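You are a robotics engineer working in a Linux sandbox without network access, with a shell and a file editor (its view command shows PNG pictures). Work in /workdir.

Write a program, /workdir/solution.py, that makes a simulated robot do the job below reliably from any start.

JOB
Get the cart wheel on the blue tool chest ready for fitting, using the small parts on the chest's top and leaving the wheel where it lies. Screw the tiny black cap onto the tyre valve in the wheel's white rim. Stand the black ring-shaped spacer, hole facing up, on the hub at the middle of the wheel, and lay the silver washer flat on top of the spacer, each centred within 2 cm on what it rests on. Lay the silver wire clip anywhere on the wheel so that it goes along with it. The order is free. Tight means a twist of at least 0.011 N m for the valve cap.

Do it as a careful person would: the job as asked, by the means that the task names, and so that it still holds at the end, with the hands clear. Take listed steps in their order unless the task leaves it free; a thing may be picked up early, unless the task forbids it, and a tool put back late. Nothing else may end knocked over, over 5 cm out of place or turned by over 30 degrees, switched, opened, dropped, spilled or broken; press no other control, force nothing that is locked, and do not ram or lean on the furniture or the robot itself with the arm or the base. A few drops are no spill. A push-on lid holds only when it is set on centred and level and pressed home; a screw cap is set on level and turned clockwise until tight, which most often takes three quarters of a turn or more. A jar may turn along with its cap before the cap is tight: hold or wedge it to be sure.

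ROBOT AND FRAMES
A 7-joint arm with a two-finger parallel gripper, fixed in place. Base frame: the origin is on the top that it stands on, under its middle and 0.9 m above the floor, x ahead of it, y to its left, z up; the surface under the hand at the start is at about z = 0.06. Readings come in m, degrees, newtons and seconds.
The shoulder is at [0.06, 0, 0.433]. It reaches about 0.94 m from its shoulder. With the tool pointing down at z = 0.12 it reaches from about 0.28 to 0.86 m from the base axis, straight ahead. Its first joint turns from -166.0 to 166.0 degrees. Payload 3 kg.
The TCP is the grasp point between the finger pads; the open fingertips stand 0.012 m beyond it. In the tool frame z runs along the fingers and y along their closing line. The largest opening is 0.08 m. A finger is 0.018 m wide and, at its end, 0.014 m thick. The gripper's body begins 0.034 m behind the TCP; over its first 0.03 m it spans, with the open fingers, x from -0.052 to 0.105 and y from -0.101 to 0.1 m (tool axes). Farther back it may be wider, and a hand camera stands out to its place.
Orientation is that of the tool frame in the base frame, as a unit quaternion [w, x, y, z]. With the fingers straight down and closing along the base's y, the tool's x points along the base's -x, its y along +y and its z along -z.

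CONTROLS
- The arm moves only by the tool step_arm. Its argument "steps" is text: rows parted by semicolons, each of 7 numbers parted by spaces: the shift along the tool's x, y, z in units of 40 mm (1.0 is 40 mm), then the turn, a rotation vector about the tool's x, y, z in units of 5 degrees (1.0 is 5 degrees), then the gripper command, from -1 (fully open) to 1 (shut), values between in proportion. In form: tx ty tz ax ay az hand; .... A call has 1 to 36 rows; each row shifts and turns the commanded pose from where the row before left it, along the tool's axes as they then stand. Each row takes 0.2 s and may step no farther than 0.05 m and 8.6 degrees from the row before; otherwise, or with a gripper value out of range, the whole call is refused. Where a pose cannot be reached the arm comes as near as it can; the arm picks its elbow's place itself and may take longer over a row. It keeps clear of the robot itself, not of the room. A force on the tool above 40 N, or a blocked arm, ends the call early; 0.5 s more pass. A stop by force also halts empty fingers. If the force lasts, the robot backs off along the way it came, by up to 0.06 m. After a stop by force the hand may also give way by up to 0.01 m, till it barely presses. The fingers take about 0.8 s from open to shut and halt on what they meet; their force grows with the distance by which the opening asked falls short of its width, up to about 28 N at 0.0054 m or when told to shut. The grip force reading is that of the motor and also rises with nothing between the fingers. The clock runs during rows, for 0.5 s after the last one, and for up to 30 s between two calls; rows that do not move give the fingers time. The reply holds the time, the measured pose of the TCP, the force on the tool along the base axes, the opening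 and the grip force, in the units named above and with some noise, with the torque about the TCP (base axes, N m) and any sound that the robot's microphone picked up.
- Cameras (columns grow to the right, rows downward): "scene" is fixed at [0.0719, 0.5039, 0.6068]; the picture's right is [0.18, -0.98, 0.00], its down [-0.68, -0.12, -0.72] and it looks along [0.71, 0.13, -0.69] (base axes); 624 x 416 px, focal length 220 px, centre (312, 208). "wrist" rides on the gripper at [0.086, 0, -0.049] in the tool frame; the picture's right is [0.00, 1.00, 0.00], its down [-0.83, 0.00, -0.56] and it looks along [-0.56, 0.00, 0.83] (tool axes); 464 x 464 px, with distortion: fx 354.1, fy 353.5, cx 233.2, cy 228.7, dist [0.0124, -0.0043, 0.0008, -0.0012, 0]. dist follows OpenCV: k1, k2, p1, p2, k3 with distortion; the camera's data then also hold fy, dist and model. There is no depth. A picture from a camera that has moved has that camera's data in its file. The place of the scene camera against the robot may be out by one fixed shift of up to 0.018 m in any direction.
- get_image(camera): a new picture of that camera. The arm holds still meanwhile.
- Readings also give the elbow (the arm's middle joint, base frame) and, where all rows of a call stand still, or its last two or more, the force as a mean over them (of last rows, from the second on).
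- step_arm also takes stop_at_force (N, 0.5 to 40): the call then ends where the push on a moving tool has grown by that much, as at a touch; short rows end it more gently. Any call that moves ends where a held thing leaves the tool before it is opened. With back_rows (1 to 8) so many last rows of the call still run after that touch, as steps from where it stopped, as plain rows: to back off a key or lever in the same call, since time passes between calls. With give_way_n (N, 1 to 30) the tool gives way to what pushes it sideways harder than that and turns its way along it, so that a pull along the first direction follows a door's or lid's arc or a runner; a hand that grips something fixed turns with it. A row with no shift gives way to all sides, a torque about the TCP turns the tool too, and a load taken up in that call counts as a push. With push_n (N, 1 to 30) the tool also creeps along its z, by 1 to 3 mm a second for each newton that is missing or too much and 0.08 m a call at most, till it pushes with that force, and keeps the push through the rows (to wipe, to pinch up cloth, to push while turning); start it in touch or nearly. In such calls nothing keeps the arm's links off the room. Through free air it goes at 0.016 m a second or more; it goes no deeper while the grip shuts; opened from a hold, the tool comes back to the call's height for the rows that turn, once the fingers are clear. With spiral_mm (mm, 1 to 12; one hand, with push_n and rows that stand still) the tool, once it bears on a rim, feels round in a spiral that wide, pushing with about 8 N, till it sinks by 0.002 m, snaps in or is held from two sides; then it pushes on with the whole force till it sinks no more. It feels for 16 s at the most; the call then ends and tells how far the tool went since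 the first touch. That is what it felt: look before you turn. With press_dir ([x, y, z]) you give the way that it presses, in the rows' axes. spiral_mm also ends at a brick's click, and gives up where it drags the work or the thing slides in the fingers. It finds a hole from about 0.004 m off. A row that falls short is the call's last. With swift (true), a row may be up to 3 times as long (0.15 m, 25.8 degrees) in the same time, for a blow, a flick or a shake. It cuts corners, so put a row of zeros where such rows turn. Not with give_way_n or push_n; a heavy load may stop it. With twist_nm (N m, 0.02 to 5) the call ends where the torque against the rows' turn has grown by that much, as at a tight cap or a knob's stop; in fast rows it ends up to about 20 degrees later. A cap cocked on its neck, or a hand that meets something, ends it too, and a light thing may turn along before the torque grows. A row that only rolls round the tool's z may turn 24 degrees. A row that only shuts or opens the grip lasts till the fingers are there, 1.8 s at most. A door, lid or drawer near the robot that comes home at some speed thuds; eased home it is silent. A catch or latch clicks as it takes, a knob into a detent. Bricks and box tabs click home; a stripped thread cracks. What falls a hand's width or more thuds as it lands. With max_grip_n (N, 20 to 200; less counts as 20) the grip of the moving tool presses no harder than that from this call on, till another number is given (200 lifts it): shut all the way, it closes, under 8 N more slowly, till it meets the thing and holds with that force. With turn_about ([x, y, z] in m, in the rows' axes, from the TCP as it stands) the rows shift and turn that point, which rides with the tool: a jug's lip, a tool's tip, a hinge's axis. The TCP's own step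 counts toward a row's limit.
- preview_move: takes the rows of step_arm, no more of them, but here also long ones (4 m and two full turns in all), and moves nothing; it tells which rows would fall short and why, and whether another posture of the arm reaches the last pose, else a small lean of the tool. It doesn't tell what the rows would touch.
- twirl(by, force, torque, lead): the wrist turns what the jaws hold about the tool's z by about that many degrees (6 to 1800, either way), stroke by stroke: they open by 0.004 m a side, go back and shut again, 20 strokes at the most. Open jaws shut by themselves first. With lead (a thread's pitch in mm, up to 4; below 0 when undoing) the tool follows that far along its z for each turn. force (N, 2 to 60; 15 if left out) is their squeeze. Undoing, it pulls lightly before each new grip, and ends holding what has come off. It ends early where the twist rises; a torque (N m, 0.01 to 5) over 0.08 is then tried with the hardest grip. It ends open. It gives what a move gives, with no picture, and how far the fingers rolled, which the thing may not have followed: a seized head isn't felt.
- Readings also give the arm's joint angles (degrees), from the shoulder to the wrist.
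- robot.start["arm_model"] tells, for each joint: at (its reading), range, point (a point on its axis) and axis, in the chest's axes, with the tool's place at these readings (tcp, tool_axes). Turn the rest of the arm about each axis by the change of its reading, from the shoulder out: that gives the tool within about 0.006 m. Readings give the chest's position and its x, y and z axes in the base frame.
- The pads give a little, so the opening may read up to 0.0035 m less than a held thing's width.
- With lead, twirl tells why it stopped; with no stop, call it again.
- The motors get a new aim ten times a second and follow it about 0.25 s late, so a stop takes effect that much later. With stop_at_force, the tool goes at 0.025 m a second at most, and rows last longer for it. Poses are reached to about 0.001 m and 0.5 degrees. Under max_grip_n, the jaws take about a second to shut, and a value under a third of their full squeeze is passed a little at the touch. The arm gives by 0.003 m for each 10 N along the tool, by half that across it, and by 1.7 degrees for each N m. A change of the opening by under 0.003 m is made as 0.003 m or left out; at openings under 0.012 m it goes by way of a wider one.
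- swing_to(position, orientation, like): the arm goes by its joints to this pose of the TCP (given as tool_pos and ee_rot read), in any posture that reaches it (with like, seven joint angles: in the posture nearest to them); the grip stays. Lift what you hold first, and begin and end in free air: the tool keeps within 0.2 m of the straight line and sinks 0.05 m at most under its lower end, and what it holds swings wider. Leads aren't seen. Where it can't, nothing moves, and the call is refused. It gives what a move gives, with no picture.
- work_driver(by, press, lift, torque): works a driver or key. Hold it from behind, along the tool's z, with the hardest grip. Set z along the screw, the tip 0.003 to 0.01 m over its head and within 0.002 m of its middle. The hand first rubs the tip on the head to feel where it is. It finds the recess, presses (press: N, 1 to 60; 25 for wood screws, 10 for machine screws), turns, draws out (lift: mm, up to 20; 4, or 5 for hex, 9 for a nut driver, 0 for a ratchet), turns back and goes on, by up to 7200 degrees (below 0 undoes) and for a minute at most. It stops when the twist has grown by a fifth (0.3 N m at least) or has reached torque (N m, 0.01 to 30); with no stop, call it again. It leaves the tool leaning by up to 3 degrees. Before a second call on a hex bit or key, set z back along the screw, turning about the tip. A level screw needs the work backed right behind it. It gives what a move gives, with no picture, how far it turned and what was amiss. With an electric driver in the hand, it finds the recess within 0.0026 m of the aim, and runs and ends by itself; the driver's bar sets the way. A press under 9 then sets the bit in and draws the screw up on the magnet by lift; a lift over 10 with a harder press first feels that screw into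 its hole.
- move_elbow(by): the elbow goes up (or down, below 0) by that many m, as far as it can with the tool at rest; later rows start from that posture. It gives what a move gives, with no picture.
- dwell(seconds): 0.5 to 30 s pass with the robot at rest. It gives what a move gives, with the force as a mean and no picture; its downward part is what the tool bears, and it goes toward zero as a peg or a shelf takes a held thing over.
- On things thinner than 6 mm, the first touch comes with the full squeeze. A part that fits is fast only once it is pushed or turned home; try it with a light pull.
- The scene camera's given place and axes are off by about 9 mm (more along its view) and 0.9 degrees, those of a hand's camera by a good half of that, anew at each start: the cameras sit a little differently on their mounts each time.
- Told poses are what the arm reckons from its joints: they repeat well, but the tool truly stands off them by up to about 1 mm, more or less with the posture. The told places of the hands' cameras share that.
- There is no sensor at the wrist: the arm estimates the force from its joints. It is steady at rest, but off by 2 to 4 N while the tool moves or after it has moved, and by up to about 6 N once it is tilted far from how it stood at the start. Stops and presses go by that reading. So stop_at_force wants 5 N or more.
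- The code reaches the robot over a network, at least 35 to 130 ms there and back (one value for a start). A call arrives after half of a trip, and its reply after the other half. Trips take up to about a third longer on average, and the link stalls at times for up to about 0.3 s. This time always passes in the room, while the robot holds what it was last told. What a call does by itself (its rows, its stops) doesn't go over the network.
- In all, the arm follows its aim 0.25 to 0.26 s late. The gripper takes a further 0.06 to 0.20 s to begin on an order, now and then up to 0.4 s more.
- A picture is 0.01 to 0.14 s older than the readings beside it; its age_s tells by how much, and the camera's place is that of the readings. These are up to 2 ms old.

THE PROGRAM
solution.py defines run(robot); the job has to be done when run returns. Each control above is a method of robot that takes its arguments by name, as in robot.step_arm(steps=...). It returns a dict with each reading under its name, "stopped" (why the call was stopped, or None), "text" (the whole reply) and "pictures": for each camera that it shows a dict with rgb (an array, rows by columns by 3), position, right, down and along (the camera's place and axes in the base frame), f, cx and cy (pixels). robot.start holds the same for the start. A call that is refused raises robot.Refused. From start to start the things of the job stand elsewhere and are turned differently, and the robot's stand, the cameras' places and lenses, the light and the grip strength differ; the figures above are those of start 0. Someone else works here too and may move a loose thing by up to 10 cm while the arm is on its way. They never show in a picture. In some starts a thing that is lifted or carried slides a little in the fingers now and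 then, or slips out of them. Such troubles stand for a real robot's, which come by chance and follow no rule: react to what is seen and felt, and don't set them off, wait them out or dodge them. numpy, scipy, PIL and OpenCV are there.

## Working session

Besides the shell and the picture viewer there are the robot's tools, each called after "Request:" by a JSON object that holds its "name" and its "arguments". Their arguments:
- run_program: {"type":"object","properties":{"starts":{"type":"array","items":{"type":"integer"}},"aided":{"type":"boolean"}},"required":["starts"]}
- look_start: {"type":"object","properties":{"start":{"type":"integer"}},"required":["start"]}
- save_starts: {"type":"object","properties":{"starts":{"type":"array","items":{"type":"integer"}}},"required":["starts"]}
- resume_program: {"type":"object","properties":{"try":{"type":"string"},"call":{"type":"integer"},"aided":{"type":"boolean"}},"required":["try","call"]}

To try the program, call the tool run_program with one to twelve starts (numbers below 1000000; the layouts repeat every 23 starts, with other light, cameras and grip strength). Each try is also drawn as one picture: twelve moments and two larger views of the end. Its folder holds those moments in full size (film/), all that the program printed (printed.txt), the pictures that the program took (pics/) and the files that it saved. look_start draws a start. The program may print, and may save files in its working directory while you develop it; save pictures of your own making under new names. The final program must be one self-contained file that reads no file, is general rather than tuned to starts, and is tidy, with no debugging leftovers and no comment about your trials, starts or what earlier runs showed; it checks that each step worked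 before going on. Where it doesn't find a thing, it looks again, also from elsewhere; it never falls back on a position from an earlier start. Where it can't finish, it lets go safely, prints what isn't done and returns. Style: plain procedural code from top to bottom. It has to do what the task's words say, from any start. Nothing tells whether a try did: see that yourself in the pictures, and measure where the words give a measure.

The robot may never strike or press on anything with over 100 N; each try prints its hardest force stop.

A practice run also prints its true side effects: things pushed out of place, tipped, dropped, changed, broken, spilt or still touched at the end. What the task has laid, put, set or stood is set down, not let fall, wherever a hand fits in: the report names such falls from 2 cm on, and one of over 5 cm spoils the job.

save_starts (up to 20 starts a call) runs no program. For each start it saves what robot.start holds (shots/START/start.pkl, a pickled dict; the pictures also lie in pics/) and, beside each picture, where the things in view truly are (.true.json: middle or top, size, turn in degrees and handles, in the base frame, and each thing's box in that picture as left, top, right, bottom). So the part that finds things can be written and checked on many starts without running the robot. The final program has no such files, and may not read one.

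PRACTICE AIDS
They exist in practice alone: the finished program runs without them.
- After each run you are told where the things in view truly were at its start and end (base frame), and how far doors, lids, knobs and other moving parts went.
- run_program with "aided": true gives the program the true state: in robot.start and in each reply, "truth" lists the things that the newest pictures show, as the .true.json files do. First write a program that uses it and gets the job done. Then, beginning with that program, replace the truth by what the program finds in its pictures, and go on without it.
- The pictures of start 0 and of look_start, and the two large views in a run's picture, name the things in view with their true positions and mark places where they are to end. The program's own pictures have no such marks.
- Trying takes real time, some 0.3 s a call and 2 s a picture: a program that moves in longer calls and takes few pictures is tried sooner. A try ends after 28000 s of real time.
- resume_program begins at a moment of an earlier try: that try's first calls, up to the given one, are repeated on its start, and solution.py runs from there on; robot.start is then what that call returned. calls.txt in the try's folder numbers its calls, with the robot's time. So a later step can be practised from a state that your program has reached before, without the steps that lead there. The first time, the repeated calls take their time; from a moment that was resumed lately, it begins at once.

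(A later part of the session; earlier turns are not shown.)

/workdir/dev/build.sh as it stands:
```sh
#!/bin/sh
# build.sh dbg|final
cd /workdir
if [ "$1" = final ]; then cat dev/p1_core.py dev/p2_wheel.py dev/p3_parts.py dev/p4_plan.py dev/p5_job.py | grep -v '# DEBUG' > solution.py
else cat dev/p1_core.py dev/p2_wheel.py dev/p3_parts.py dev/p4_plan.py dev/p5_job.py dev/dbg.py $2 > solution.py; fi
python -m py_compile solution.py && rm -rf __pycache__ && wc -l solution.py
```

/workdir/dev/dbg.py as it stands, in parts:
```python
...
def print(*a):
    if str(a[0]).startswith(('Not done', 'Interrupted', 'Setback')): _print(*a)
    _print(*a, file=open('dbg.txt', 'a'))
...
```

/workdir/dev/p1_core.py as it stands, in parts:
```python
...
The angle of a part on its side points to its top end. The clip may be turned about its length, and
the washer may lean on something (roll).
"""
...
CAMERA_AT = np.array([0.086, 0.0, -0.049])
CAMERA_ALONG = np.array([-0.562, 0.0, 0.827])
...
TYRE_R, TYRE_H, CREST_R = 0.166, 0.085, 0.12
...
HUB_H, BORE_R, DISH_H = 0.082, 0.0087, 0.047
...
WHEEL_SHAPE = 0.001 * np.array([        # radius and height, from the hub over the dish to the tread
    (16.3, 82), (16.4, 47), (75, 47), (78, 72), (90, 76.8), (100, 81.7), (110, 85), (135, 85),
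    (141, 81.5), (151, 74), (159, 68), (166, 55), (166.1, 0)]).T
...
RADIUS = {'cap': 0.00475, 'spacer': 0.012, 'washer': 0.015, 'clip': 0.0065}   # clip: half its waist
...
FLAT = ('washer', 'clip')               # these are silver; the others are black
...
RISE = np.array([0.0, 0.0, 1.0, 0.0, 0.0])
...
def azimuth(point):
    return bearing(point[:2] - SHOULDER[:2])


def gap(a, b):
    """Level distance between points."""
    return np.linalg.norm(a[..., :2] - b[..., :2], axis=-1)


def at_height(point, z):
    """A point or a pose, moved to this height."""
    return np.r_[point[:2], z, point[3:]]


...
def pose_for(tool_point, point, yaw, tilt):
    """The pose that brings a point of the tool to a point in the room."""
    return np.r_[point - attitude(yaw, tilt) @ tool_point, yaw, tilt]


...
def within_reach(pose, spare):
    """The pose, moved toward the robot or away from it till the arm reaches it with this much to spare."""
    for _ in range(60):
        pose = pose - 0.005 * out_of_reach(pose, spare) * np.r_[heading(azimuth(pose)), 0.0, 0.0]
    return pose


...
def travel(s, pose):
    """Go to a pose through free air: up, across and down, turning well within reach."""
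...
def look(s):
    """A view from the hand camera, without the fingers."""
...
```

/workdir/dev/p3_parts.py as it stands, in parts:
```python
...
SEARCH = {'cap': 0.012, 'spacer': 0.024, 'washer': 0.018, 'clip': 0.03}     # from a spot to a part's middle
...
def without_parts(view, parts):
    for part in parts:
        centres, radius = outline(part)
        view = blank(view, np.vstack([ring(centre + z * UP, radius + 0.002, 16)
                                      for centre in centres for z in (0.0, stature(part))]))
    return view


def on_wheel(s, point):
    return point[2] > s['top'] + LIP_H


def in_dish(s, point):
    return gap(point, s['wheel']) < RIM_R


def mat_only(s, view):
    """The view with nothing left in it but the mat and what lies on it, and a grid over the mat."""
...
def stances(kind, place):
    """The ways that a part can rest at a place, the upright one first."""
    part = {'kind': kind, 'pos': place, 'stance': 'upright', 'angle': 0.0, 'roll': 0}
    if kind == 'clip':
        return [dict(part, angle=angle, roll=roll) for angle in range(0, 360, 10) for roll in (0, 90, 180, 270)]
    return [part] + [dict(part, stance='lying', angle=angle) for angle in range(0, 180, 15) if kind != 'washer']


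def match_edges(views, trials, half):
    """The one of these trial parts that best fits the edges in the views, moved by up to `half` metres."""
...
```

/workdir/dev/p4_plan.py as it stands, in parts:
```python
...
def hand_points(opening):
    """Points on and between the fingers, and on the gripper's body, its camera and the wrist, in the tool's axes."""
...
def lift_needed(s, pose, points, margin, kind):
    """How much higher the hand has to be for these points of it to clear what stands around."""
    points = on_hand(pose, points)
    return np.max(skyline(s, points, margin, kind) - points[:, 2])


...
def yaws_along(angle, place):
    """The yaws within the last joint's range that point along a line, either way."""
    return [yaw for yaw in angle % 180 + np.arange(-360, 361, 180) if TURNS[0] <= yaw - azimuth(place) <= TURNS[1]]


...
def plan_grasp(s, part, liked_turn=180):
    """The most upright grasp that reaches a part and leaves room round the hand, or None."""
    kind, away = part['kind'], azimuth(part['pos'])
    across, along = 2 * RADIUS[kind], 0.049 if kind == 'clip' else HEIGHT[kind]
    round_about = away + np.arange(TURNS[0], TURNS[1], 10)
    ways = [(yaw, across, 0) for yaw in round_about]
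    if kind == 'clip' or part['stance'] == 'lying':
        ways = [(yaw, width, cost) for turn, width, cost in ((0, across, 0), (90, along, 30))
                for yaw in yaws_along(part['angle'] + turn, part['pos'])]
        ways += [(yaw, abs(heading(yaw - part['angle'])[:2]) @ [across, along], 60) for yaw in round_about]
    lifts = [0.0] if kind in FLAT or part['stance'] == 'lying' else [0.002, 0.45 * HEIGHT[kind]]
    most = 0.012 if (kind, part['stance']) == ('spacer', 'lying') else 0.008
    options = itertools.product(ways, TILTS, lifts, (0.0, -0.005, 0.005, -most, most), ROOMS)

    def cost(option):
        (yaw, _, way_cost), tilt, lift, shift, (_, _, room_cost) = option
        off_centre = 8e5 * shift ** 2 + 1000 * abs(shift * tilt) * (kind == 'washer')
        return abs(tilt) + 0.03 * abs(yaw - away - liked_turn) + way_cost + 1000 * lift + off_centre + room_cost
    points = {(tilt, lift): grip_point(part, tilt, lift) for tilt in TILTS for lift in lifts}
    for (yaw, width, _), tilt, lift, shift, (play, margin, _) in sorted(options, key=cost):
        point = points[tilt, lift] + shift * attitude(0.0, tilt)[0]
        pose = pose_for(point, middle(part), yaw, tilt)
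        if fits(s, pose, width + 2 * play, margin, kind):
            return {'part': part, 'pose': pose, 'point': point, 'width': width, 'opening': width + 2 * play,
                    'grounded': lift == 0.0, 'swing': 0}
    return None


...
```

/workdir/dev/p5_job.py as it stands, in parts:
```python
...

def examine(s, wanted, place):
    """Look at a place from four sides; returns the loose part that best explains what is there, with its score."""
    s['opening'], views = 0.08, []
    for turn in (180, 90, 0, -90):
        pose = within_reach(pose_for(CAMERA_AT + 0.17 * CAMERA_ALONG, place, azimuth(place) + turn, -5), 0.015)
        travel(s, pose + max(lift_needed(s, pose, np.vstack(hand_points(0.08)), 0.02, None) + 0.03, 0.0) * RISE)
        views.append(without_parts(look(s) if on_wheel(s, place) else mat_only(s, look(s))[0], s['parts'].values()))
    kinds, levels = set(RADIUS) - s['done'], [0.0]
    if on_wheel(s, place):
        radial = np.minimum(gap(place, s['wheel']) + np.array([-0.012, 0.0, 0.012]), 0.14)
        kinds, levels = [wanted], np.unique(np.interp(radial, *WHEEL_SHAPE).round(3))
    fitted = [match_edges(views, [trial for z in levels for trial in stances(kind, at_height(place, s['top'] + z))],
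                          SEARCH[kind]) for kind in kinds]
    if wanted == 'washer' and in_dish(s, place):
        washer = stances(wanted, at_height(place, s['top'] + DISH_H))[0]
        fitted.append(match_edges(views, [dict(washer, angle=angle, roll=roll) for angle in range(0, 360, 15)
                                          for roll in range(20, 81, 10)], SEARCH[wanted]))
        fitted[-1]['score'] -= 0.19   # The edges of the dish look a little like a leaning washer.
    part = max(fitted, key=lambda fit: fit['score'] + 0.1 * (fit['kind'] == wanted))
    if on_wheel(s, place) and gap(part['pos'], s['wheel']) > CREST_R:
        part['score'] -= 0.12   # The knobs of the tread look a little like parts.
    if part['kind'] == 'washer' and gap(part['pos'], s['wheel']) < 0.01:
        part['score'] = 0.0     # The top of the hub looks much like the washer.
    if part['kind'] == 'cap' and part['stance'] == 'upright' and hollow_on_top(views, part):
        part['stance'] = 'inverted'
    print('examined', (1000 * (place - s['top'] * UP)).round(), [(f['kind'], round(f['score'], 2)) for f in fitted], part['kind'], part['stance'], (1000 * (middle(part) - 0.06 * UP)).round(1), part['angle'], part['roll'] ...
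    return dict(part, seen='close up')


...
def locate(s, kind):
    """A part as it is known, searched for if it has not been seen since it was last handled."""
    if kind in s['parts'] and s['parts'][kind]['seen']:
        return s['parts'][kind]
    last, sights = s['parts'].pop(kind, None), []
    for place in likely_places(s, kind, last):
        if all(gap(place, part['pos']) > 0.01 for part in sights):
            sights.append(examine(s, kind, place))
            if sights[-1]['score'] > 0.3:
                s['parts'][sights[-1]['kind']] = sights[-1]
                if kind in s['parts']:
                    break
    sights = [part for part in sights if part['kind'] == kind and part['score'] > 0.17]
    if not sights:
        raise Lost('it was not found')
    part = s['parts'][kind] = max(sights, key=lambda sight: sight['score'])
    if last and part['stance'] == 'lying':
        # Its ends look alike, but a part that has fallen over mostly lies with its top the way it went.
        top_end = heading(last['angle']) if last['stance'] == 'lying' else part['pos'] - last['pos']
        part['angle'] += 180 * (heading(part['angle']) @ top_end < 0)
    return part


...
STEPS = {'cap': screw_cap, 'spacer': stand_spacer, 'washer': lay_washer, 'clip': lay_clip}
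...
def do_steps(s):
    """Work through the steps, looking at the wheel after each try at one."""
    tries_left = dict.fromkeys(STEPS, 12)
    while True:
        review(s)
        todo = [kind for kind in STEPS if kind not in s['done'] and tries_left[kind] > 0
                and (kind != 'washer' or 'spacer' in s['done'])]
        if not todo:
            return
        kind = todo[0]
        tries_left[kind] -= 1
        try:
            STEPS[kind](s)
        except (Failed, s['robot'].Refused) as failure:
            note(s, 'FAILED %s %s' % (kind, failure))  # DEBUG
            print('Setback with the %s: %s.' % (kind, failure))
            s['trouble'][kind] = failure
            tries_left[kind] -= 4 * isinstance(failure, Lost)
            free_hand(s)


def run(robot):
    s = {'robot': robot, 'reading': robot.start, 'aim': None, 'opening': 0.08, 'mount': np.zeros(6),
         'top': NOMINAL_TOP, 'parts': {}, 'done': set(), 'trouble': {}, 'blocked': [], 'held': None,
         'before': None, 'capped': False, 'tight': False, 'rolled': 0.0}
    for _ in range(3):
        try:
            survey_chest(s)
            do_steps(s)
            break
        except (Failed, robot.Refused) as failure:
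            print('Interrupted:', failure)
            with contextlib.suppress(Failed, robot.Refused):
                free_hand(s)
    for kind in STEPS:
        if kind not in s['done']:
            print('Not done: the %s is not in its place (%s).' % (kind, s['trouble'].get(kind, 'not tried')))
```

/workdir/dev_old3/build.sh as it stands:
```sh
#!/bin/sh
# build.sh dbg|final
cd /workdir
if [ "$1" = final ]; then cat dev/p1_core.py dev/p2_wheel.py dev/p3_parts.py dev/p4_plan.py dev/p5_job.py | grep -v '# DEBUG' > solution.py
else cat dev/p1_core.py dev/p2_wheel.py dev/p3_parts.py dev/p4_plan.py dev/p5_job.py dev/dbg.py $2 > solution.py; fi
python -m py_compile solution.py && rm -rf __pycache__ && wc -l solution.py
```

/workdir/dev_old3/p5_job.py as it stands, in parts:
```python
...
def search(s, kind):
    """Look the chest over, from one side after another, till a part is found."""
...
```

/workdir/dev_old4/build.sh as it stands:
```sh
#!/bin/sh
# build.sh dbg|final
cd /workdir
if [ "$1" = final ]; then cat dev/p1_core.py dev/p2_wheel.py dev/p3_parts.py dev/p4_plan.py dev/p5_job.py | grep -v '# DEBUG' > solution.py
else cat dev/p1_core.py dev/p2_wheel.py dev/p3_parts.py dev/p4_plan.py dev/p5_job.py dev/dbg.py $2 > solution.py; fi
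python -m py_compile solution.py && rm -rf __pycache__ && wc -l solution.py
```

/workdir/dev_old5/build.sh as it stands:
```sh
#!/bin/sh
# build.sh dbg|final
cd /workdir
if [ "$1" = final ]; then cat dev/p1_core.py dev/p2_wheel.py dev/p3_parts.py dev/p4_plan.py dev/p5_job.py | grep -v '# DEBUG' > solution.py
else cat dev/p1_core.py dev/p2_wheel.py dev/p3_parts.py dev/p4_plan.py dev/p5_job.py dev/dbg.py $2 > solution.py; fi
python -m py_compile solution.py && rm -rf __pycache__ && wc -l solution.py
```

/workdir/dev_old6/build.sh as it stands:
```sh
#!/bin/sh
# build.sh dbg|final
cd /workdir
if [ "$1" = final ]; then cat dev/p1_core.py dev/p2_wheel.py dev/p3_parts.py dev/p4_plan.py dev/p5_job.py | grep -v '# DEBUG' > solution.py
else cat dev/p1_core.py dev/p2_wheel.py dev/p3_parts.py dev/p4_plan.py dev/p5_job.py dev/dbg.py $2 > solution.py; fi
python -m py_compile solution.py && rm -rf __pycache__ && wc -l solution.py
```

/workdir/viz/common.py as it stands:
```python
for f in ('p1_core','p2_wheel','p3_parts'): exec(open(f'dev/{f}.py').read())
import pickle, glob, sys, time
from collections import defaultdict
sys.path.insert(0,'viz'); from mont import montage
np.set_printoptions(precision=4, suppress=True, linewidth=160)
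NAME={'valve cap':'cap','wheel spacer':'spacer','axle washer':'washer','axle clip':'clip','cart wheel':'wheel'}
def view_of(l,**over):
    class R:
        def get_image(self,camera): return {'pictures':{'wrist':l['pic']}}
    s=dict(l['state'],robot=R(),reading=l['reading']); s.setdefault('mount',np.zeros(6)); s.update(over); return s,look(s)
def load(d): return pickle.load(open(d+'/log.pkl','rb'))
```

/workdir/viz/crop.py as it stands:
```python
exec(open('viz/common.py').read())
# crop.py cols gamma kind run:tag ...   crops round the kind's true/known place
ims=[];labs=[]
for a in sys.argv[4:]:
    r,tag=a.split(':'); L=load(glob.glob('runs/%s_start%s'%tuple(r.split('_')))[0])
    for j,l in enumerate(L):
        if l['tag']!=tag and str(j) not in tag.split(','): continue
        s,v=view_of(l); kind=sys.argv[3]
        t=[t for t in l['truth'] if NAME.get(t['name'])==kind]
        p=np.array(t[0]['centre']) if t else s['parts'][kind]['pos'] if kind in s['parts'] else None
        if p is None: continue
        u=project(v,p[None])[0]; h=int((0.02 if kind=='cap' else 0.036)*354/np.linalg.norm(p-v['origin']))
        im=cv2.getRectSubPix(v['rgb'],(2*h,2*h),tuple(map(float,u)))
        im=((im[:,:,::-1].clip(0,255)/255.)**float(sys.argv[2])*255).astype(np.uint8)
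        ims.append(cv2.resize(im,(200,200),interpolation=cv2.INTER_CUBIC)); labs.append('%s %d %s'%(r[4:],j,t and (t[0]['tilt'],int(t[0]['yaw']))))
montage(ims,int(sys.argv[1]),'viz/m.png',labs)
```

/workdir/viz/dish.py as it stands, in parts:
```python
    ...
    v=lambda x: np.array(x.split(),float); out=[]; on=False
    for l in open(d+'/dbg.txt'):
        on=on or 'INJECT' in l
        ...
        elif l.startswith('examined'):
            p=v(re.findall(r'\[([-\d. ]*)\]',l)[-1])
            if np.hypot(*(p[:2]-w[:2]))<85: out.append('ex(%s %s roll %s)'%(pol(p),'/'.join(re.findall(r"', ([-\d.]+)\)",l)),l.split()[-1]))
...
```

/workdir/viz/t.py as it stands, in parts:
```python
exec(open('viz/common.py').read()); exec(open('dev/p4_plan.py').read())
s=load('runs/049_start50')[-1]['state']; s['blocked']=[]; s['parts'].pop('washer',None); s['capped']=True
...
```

```bash
cd /workdir && python viz/crop.py 4 0.7 washer 053_57:96,97,98,99 && cat > viz/to.py <<'EOF'
exec(open('viz/common.py').read())
# on-edge washer hypothesis on groups of four examine views
from multiprocessing import Pool
def job(a):
    d,idx=a; L=load(d); out=[]
    groups=[];cur=[]
    for i,l in enumerate(L):
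        if l['tag']=='examine':
            cur.append(i)
            if len(cur)==4: groups.append(cur); cur=[]
        else: cur=[]
    ex=[l for l in open(d+'/dbg.txt') if l.startswith('examined')]
    if len(ex)!=len(groups): return ['mismatch %s %d %d'%(d,len(ex),len(groups))]
    for g,line in list(zip(groups,ex))[idx]:
        import re
        place=np.array(re.findall(r'\[([-\d. ]*)\]',line)[0].split(),float)/1000
        if place[2]>0.01: continue
        s=view_of(L[g[0]])[0]; place[2]+=s['top']
        views=[without_parts(mat_only(s,view_of(L[i])[1])[0],s['parts'].values()) for i in g]
        w=stances('washer',place)[0]
        f=match_edges(views,[dict(w,angle=a,roll=90) for a in range(0,180,15)],0.018)
        near=min([(gap(np.array(t['centre']),f['pos']),t['name'],t['tilt']) for i in g for t in L[i]['truth'] if t['name'] in NAME and 'wheel'!=NAME[t['name']]],default=None)
        out.append('%s %d edge %.2f %s ang %d near %s | %s'%(d[5:],g[0],f['score'],(f['pos']*1000).round()[:2],f['angle'],near and '%.3f %s %d'%near,' '.join(re.findall(r"\('(\w+', [-\d.]+)\)",line)).replace("',",'')))
    return out
jobs=[('runs/053_start57',slice(0,16)),('runs/053_start57',slice(16,32)),('runs/053_start58',slice(0,25)),('runs/053_start61',slice(0,16)),('runs/053_start71',slice(0,16)),('runs/053_start68',slice(0,16))]
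with Pool(6) as p:
    for o in p.map(job,jobs): print('\n'.join(l for l in o if 'mismatch' in l or float(l.split('edge ')[1][:5])>0.17))
EOF
nproc; time python viz/to.py
```

```text
2
053_start57 23 edge 0.28 [488. 436.] ang 60 near 0.003 valve cap 90 | cap 0.51 washer 0.13 clip 0.24 spacer 0.26
053_start57 28 edge 0.21 [499. 457.] ang 58 near 0.003 valve cap 90 | cap 0.55 washer 0.11 clip 0.2 spacer 0.14
053_start57 63 edge 0.27 [606. 544.] ang 133 near 0.011 wheel spacer 0 | washer 0.14 clip 0.17 spacer 0.65
053_start57 96 edge 0.55 [690. 432.] ang 45 near 0.001 axle washer 90 | washer 0.12 clip 0.4
053_start57 103 edge 0.34 [717. 406.] ang 133 near 0.011 axle clip 90 | washer 0.23 clip 0.7
053_start57 108 edge 0.49 [692. 430.] ang 47 near 0.005 axle washer 90 | washer 0.12 clip 0.34
053_start57 112 edge 0.48 [694. 430.] ang 33 near 0.006 axle washer 90 | washer 0.15 clip 0.31
053_start57 121 edge 0.25 [566. 320.] ang 27 near 0.164 axle clip 90 | washer 0.06 clip 0.31
053_start57 133 edge 0.56 [689. 433.] ang 47 near 0.000 axle washer 90 | washer 0.1 clip 0.35
053_start57 140 edge 0.59 [690. 432.] ang 45 near 0.001 axle washer 90 | washer 0.1 clip 0.37
053_start57 145 edge 0.37 [690. 434.] ang 53 near 0.002 axle washer 90 | washer 0.18 clip 0.35
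053_start57 179 edge 0.53 [691. 434.] ang 50 near 0.002 axle washer 90 | washer 0.13 clip 0.24
053_start57 184 edge 0.55 [691. 432.] ang 47 near 0.002 axle washer 90 | washer 0.13 clip 0.24
053_start57 188 edge 0.59 [688. 432.] ang 42 near 0.001 axle washer 90 | washer 0.2 clip 0.81
053_start57 192 edge 0.56 [689. 433.] ang 45 near 0.000 axle washer 90 | washer 0.1 clip 0.39
053_start57 197 edge 0.21 [566. 318.] ang 33 near 0.166 axle clip 90 | washer 0.05 clip 0.29
053_start57 212 edge 0.36 [704. 392.] ang 132 near 0.013 axle clip 90 | washer 0.17 clip 0.75
053_start57 221 edge 0.56 [690. 432.] ang 45 near 0.001 axle washer 90 | washer 0.11 clip 0.37
053_start57 231 edge 0.31 [717. 403.] ang 135 near 0.010 axle clip 90 | washer 0.23 clip 0.74
053_start58 28 edge 0.19 [727. 400.] ang 35 near 0.005 valve cap 90 | washer 0.11 cap 0.44 spacer 0.13 clip 0.13
053_start58 48 edge 0.25 [631. 601.] ang 130 near 0.010 wheel spacer 0 | washer 0.22 spacer 0.72 clip 0.17
053_start58 57 edge 0.37 [704. 613.] ang 128 near 0.014 wheel spacer 0 | washer 0.28 spacer 0.74 clip 0.36
053_start58 62 edge 0.24 [666. 511.] ang 150 near 0.009 axle washer 0 | washer 0.87 spacer 0.24 clip 0.47
053_start58 129 edge 0.24 [598. 337.] ang -2 near None | washer 0.07 spacer 0.18 clip 0.31
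053_start58 134 edge 0.20 [410. 163.] ang 75 near None | washer 0.07 spacer 0.06 clip 0.26
053_start58 138 edge 0.39 [307. 234.] ang 40 near None | washer 0.15 spacer 0.24 clip 0.44
053_start58 142 edge 0.26 [346. 193.] ang 45 near None | washer 0.14 spacer 0.18 clip 0.33
053_start58 147 edge 0.28 [521. 572.] ang 145 near None | washer 0.14 spacer 0.69 clip 0.16
053_start61 186 edge 0.20 [ 679. -119.] ang 90 near 0.011 wheel spacer 0 | cap 0.13 washer 0.1 clip 0.14 spacer 0.54
053_start71 23 edge 0.19 [534. 524.] ang 48 near 0.006 valve cap 90 | washer 0.11 cap 0.4 clip 0.2 spacer 0.15
053_start71 58 edge 0.24 [544. 683.] ang 27 near 0.012 wheel spacer 90 | washer 0.17 clip 0.21 spacer 0.4
053_start71 63 edge 0.22 [528. 624.] ang 53 near 0.011 wheel spacer 180 | washer 0.11 clip 0.15 spacer 0.6
053_start71 73 edge 0.43 [718. 612.] ang 40 near 0.015 axle washer 0 | washer 0.75 clip 0.27
053_start71 82 edge 0.44 [720. 612.] ang 50 near 0.014 axle washer 0 | washer 0.82 clip 0.31
053_start71 91 edge 0.46 [721. 612.] ang 43 near 0.013 axle washer 0 | washer 0.85 clip 0.3
053_start68 53 edge 0.26 [583. 528.] ang 50 near 0.010 wheel spacer 0 | spacer 0.69 clip 0.18 washer 0.17
053_start68 68 edge 0.28 [626. 410.] ang 43 near 0.015 axle washer 180 | clip 0.24 washer 0.9
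real	0m45.342s
user	1m26.212s
sys	0m2.877s
```

View /workdir/viz/m.png

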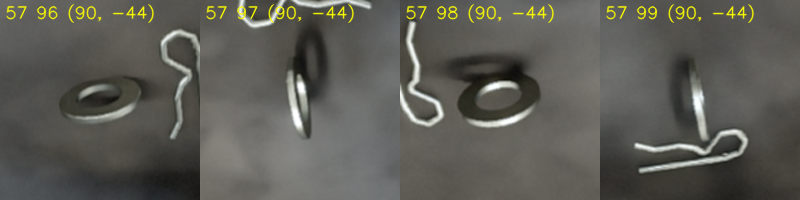

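```bash
cd /workdir && cat > viz/sc.py <<'EOF'
import re,glob,numpy as np
from collections import defaultdict
res=defaultdict(list)
for d in sorted(glob.glob('runs/0[3-5]*_start*')):
    if int(d[5:8])<39: continue
    try: lines=open(d+'/dbg.txt').read().splitlines()
    except OSError: continue
    truth={}
    for l in lines:
        if l.startswith('SEEN'):
            for k,p in re.findall(r'(\w+)\[([-\d ]*)\]/',l): truth[k]=np.array(p.split(),float)
        if l.startswith('examined'):
            br=re.findall(r'\[([-\d. ]*)\]',l); place=np.array(br[0].split(),float); p=np.array(br[-1].split(),float)
            kind,stance=re.search(r'\)\] (\w+) (\w+)',l).groups()
            sc=max(float(x) for k,x in re.findall(r"\('(\w+)', ([-\d.]+)\)",l) if k==kind)
            ok=kind in truth and np.linalg.norm((truth[kind]-p)[:2])<9
            roll=l.split()[-1]
            res[kind,'wheel' if place[2]>10 else 'mat', ('edge' if roll in('90','270') and kind=='clip' else ''),ok].append(sc)
for k in sorted(res):
    v=np.sort(res[k]); print(k,len(v),('low '+str(v[:10])) if k[3] else ('high '+str(v[::-1][:12])))
EOF
python viz/sc.py
```

```text
('cap', 'mat', '', np.False_) 436 high [0.4  0.36 0.35 0.33 0.32 0.3  0.3  0.29 0.29 0.29 0.29 0.27]
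('cap', 'mat', '', np.True_) 24 low [0.08 0.08 0.1  0.14 0.14 0.14 0.35 0.36 0.39 0.4 ]
('cap', 'wheel', '', np.False_) 46 high [0.19 0.07 0.07 0.06 0.06 0.06 0.06 0.05 0.05 0.05 0.05 0.05]
('clip', 'mat', '', np.False_) 37 high [0.42 0.4  0.38 0.37 0.35 0.35 0.34 0.32 0.31 0.31 0.31 0.31]
('clip', 'mat', '', np.True_) 37 low [0.66 0.7  0.7  0.7  0.7  0.71 0.71 0.72 0.72 0.73]
('clip', 'mat', 'edge', np.False_) 204 high [0.51 0.44 0.43 0.39 0.38 0.38 0.37 0.37 0.37 0.37 0.36 0.35]
('clip', 'wheel', '', np.True_) 39 low [0.57 0.58 0.58 0.58 0.59 0.59 0.59 0.6  0.6  0.6 ]
('clip', 'wheel', 'edge', np.False_) 2 high [0.21 0.12]
('spacer', 'mat', '', np.False_) 14 high [0.69 0.68 0.19 0.08 0.07 0.07 0.06 0.05 0.05 0.05 0.05 0.05]
('spacer', 'mat', '', np.True_) 48 low [0.16 0.2  0.32 0.35 0.38 0.4  0.43 0.44 0.46 0.47]
('spacer', 'wheel', '', np.False_) 2 high [0.03 0.01]
('spacer', 'wheel', '', np.True_) 3 low [0.39 0.61 0.63]
('washer', 'mat', '', np.False_) 73 high [0.87 0.85 0.82 0.15 0.15 0.12 0.11 0.1  0.1  0.09 0.08 0.08]
('washer', 'mat', '', np.True_) 78 low [0.75 0.77 0.78 0.79 0.8  0.8  0.81 0.81 0.81 0.81]
('washer', 'wheel', '', np.False_) 37 high [0.64 0.36 0.29 0.26 0.25 0.24 0.23 0.23 0.23 0.21 0.17 0.17]
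('washer', 'wheel', '', np.True_) 93 low [0.17 0.18 0.19 0.19 0.19 0.19 0.2  0.2  0.2  0.22]
```

```bash
cd /workdir && python - <<'EOF'
def sub(path, old, new):
    t = open(path).read()
    assert t.count(old) == 1, (path, old, t.count(old))
    open(path, 'w').write(t.replace(old, new))

t = open('dev/p5_job.py').read()
a, b = t.index('def examine'), t.index("    if part['kind'] == 'cap' and part['stance'] == 'upright' and hollow_on_top")
t = t[:a] + '''def doubt(s, part):
    """How much of a fit's score may come from look-alikes: the hub's top, the tread's knobs and any thin edge."""
    radial = gap(part['pos'], s['wheel'])
    return max(1.0 * (part['kind'] == 'washer' and radial < 0.01),
               0.12 * (on_wheel(s, part['pos']) and radial > CREST_R),
               0.18 * (part['kind'] == 'clip' or part['roll'] > 0))


def examine(s, wanted, place):
    """Look at a place from four sides; returns the loose part that best explains what is there, with its score."""
    s['opening'], views = 0.08, []
    for turn in (180, 90, 0, -90):
        pose = within_reach(pose_for(CAMERA_AT + 0.17 * CAMERA_ALONG, place, azimuth(place) + turn, -5), 0.015)
        travel(s, pose + max(lift_needed(s, pose, np.vstack(hand_points(0.08)), 0.02, None) + 0.03, 0.0) * RISE)
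        views.append(without_parts(look(s) if on_wheel(s, place) else mat_only(s, look(s))[0], s['parts'].values()))
    kinds, levels = set(RADIUS) - s['done'], [0.0]
    if on_wheel(s, place):
        radial = np.minimum(gap(place, s['wheel']) + np.array([-0.012, 0.0, 0.012]), 0.14)
        kinds, levels = [wanted], np.unique(np.interp(radial, *WHEEL_SHAPE).round(3))
    groups = [[trial for z in levels for trial in stances(kind, at_height(place, s['top'] + z))] for kind in kinds]
    if wanted == 'washer' and (in_dish(s, place) or not on_wheel(s, place)):
        washer = stances(wanted, at_height(place, s['top'] + DISH_H * in_dish(s, place)))[0]
        groups.append([dict(washer, angle=angle, roll=roll) for angle in range(0, 360, 15)
                       for roll in (range(20, 81, 10) if in_dish(s, place) else [90])])
    fitted = [match_edges(views, trials, SEARCH[trials[0]['kind']]) for trials in groups]
    fitted = [dict(fit, score=fit['score'] - doubt(s, fit)) for fit in fitted]
    part = max(fitted, key=lambda fit: fit['score'] + 0.1 * (fit['kind'] == wanted))
''' + t[b:]
open('dev/p5_job.py', 'w').write(t)

sub('dev/p5_job.py', "    part = s['parts'][kind] = max(sights, key=lambda sight: sight['score'])\n",
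    "    part = s['parts'][kind] = max(sights, key=lambda sight: sight['score'])\n"
    "    s['tries'][kind] -= 2 * (part['score'] <= 0.3)\n")
sub('dev/p5_job.py', '''    """Work through the steps, looking at the wheel after each try at one."""
    tries_left = dict.fromkeys(STEPS, 12)
''', '''    """Work through the steps, looking at the wheel after each try at one; one that keeps failing is put off."""
''')
sub('dev/p5_job.py', "and tries_left[kind] > 0", "and s['tries'][kind] > 0")
sub('dev/p5_job.py', "        kind = todo[0]\n        tries_left[kind] -= 1\n", "        kind = min(todo, key=lambda step: s['tries'][step] < 4)\n        s['tries'][kind] -= 1\n")
sub('dev/p5_job.py', "            tries_left[kind] -= 4 * isinstance", "            s['tries'][kind] -= 4 * isinstance")
sub('dev/p5_job.py', "'before': None, 'capped': False, 'tight': False, 'rolled': 0.0}", "'tries': dict.fromkeys(STEPS, 12), 'before': None, 'capped': False, 'tight': False, 'rolled': 0.0}")
sub('dev/p4_plan.py', "    lifts = [0.0] if kind in FLAT", "    if kind == 'washer' and part['roll'] == 90:\n        ways = [(yaw, 0.006, 0) for yaw in yaws_along(part['angle'] + 90, part['pos'])]\n    lifts = [0.0] if kind in FLAT")
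sub('dev/p1_core.py', "the washer may lean on something (roll).", "the washer may lean on something or stand on its edge (roll).")
EOF
cat dev/x8.py dev/mkstate.py; grep examined runs/043_*/dbg.txt | head -5 | cut -c1-200; grep -n '^[0-9]* 73[0-9]\.\|^[0-9]* 74[0-9]\.' runs/053_start57/calls.txt; grep -n 'LOOK 7[2-4]\|SEEN 7[2-4]' runs/053_start57/dbg.txt | cut -c1-80
```

```text
def _run(robot):
    s = dict(STATE, robot=robot, reading=robot.start, aim=None, trouble={}, before=None, blocked=[])
    do_steps(s)
    print('done', s['done'], s['trouble'])
import pickle,sys,numpy as np
L=pickle.load(open(sys.argv[1]+'/log.pkl','rb'))
st=L[int(sys.argv[2])]['state']
print('\n\nSTATE = pickle.loads(bytes.fromhex(%r))'%pickle.dumps(st).hex())
examined [695. 379.   0.] [('clip', 0.66)] clip upright [695.  370.1   2.5] 225
examined [688. 352.   0.] [('clip', 0.76)] clip upright [701.7 363.3   2.5] 227
examined [592. 341.  85.] [('clip', 0.64)] clip upright [592.3 341.3  87.5] 102
281:281 730.5 s step_arm
282:282 732.2 s step_arm
283:283 735.6 s step_arm
284:284 736.6 s step_arm
285:285 738.0 s step_arm
286:286 739.3 s step_arm
287:287 742.9 s swing_to
288:288 744.2 s step_arm
289:289 744.3 s get_image
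290:290 748.3 s step_arm
291:291 748.4 s get_image
150:LOOK 72 take t=721
158:SEEN 73 review t=744 spacer[402 287  94]/0/156 washer[689 433  14]/90/-44 cl
159:LOOK 74 review t=748
```

```bash
cd /workdir; sed -i "s/blocked=\[\])/blocked=[], tries=dict.fromkeys(STEPS, 12))/" dev/x8.py && python dev/mkstate.py runs/053_start57 73 > /tmp/st.py && cat /tmp/st.py dev/x8.py > /tmp/h.py && sh dev/build.sh dbg /tmp/h.py
```

```text
1560 solution.py
```

Request:
{"name": "resume_program", "arguments": {"try": "runs/053_start57", "call": 287, "aided": true}}

```text
start 57: the program ran to its end; ended at 1057 s after 141 calls; force stops 0; side effects: none; picture: runs/054_start57/film.png
truly, at the start (base frame, m): cart wheel middle [0.402, 0.286, 0.103], turned 63.0 degrees; wheel spacer middle [0.627, 0.549, 0.071], turned 159.0 degrees; axle washer middle [0.666, 0.512, 0.061], turned 42.0 degrees; axle clip middle [0.707, 0.405, 0.061], turned 135.0 degrees; valve cap middle [0.509, 0.566, 0.066], turned 135.0 degrees; top tool chest drawer middle [0.467, 0.452, -0.03], slid to 0.0 (shut 0.0, open 0.375)
truly, at the end (base frame, m): cart wheel middle [0.402, 0.286, 0.103], turned 63.0 degrees; wheel spacer middle [0.402, 0.287, 0.154], turned 156.0 degrees; axle washer middle [0.403, 0.286, 0.166], turned -112.0 degrees; axle clip middle [0.517, 0.325, 0.146], turned 21.0 degrees; valve cap middle [0.425, 0.332, 0.132], turned 170.0 degrees; top tool chest drawer middle [0.467, 0.452, -0.03], slid to 0.0 (shut 0.0, open 0.375); second tool chest drawer middle [0.467, 0.452, -0.126], slid to 0.0 (shut 0.0, open 0.375)
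truly, parts that move: top tool chest drawer slides from 0 (shut) to 375 (open) mm: 0 at the start, 0 to 0 on the way, 0 at the end; second tool chest drawer slides from 0 (shut) to 375 (open) mm: 0 at the start, 0 to 0 on the way, 0 at the end; third tool chest drawer slides from 0 (shut) to 375 (open) mm: 0 at the start, 0 to 0 on the way, 0 at the end; fourth tool chest drawer slides from 0 (shut) to 375 (open) mm: 0 at the start, 0 to 0 on the way, 0 at the end
Setback with the washer: it is not in the fingers.
```

```bash
cd /workdir; sh dev/build.sh final && awk 'length>120 {print FNR": "length}' solution.py; grep -n 'DEBUG\|open(\|truth\|note(\|pickle' solution.py; python -m pyflakes solution.py 2>&1 | head; python - <<'EOF'
import ast,re
src=open('/workdir/solution.py').read(); tree=ast.parse(src)
names=[n.name for n in tree.body if isinstance(n,(ast.FunctionDef,ast.ClassDef))]
for n in tree.body:
    if isinstance(n,ast.Assign):
        for t in n.targets: names+= [x.id for x in ast.walk(t) if isinstance(x,ast.Name)]
print('unused',[n for n in names if len(re.findall(r'\b%s\b'%n,src))<2])
EOF
grep -n 'print(' solution.py; grep -n '#' solution.py | grep -v '^[0-9]*:# ---' | cut -c1-160 | tail -22
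```

```text
1488 solution.py
python3.13: No module named pyflakes
unused []
1467:            print('Setback with the %s: %s.' % (kind, failure))
1483:            print('Interrupted:', failure)
1488:            print('Not done: the %s is not in its place (%s).' % (kind, s['trouble'].get(kind, 'not tried')))
28:LEAN_OUT = ((0.3, 0.8), (7, 54))        # distances, and how far the fingers can lean outward there
29:TIP, PAD = 0.0125, 0.009                # fingertips beyond the TCP; half a finger's width
30:FINGER = ((TIP, 0.0, 0.014), (-0.010, 0.0, 0.016), (-0.016, 0.003, 0.022),   # z, inner y, outer y
35:# The chest and the wheel; heights are above the chest's top.
38:CLEAR_H = 0.15                          # with the TCP this high the hand clears everything
39:HOVER = 0.10                            # height of the last look before a grasp
44:WHEEL_SHAPE = 0.001 * np.array([        # radius and height, from the hub over the dish to the tread
48:# The small parts.
49:RADIUS = {'cap': 0.00475, 'spacer': 0.012, 'washer': 0.015, 'clip': 0.0065}   # clip: half its waist
51:FLAT = ('washer', 'clip')               # these are silver; the others are black
52:HOLE_R = 0.0084                         # of the spacer and of the washer
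53:CLIP_WIRE = 0.001 * np.array([          # from the middle of its waist
57:# Tilts to try for a grasp, and the room to ask for: play at each finger, margin round the hand, and its cost.
60:# The hand's tilts at the grip and at the release that tip a part over; the last two only lay a standing one down.
62:# The camera's turn and tilt for looking the chest over, and the places to look at in the chest's axes.
161:    # The rows add up on the commanded pose, which is tracked and kept near the measured one.
533:# A part's greatest thickness and its spread, in cells of the grid over the mat, and how many spots to try for it.
535:SEARCH = {'cap': 0.012, 'spacer': 0.024, 'washer': 0.018, 'clip': 0.03}     # from a spot to a part's middle
584:        # A black cylinder: its side is darker than both its top and the ground.
714:            # The shine on its back runs along it.
1080:    # The fingers come down short of the part, which may lie under the tyre's bulge.
1221:        # Its ends look alike, but a part that has fallen over mostly lies with its top the way it went.
```

```bash
cd /workdir && cp solution.py final_v4.py && mkdir -p dev_old10 && cp dev/p*.py dev_old10/ && md5sum solution.py final_v4.py
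```

```text
cf40cbed6d06b29a725f776151f34382  solution.py
cf40cbed6d06b29a725f776151f34382  final_v4.py
```

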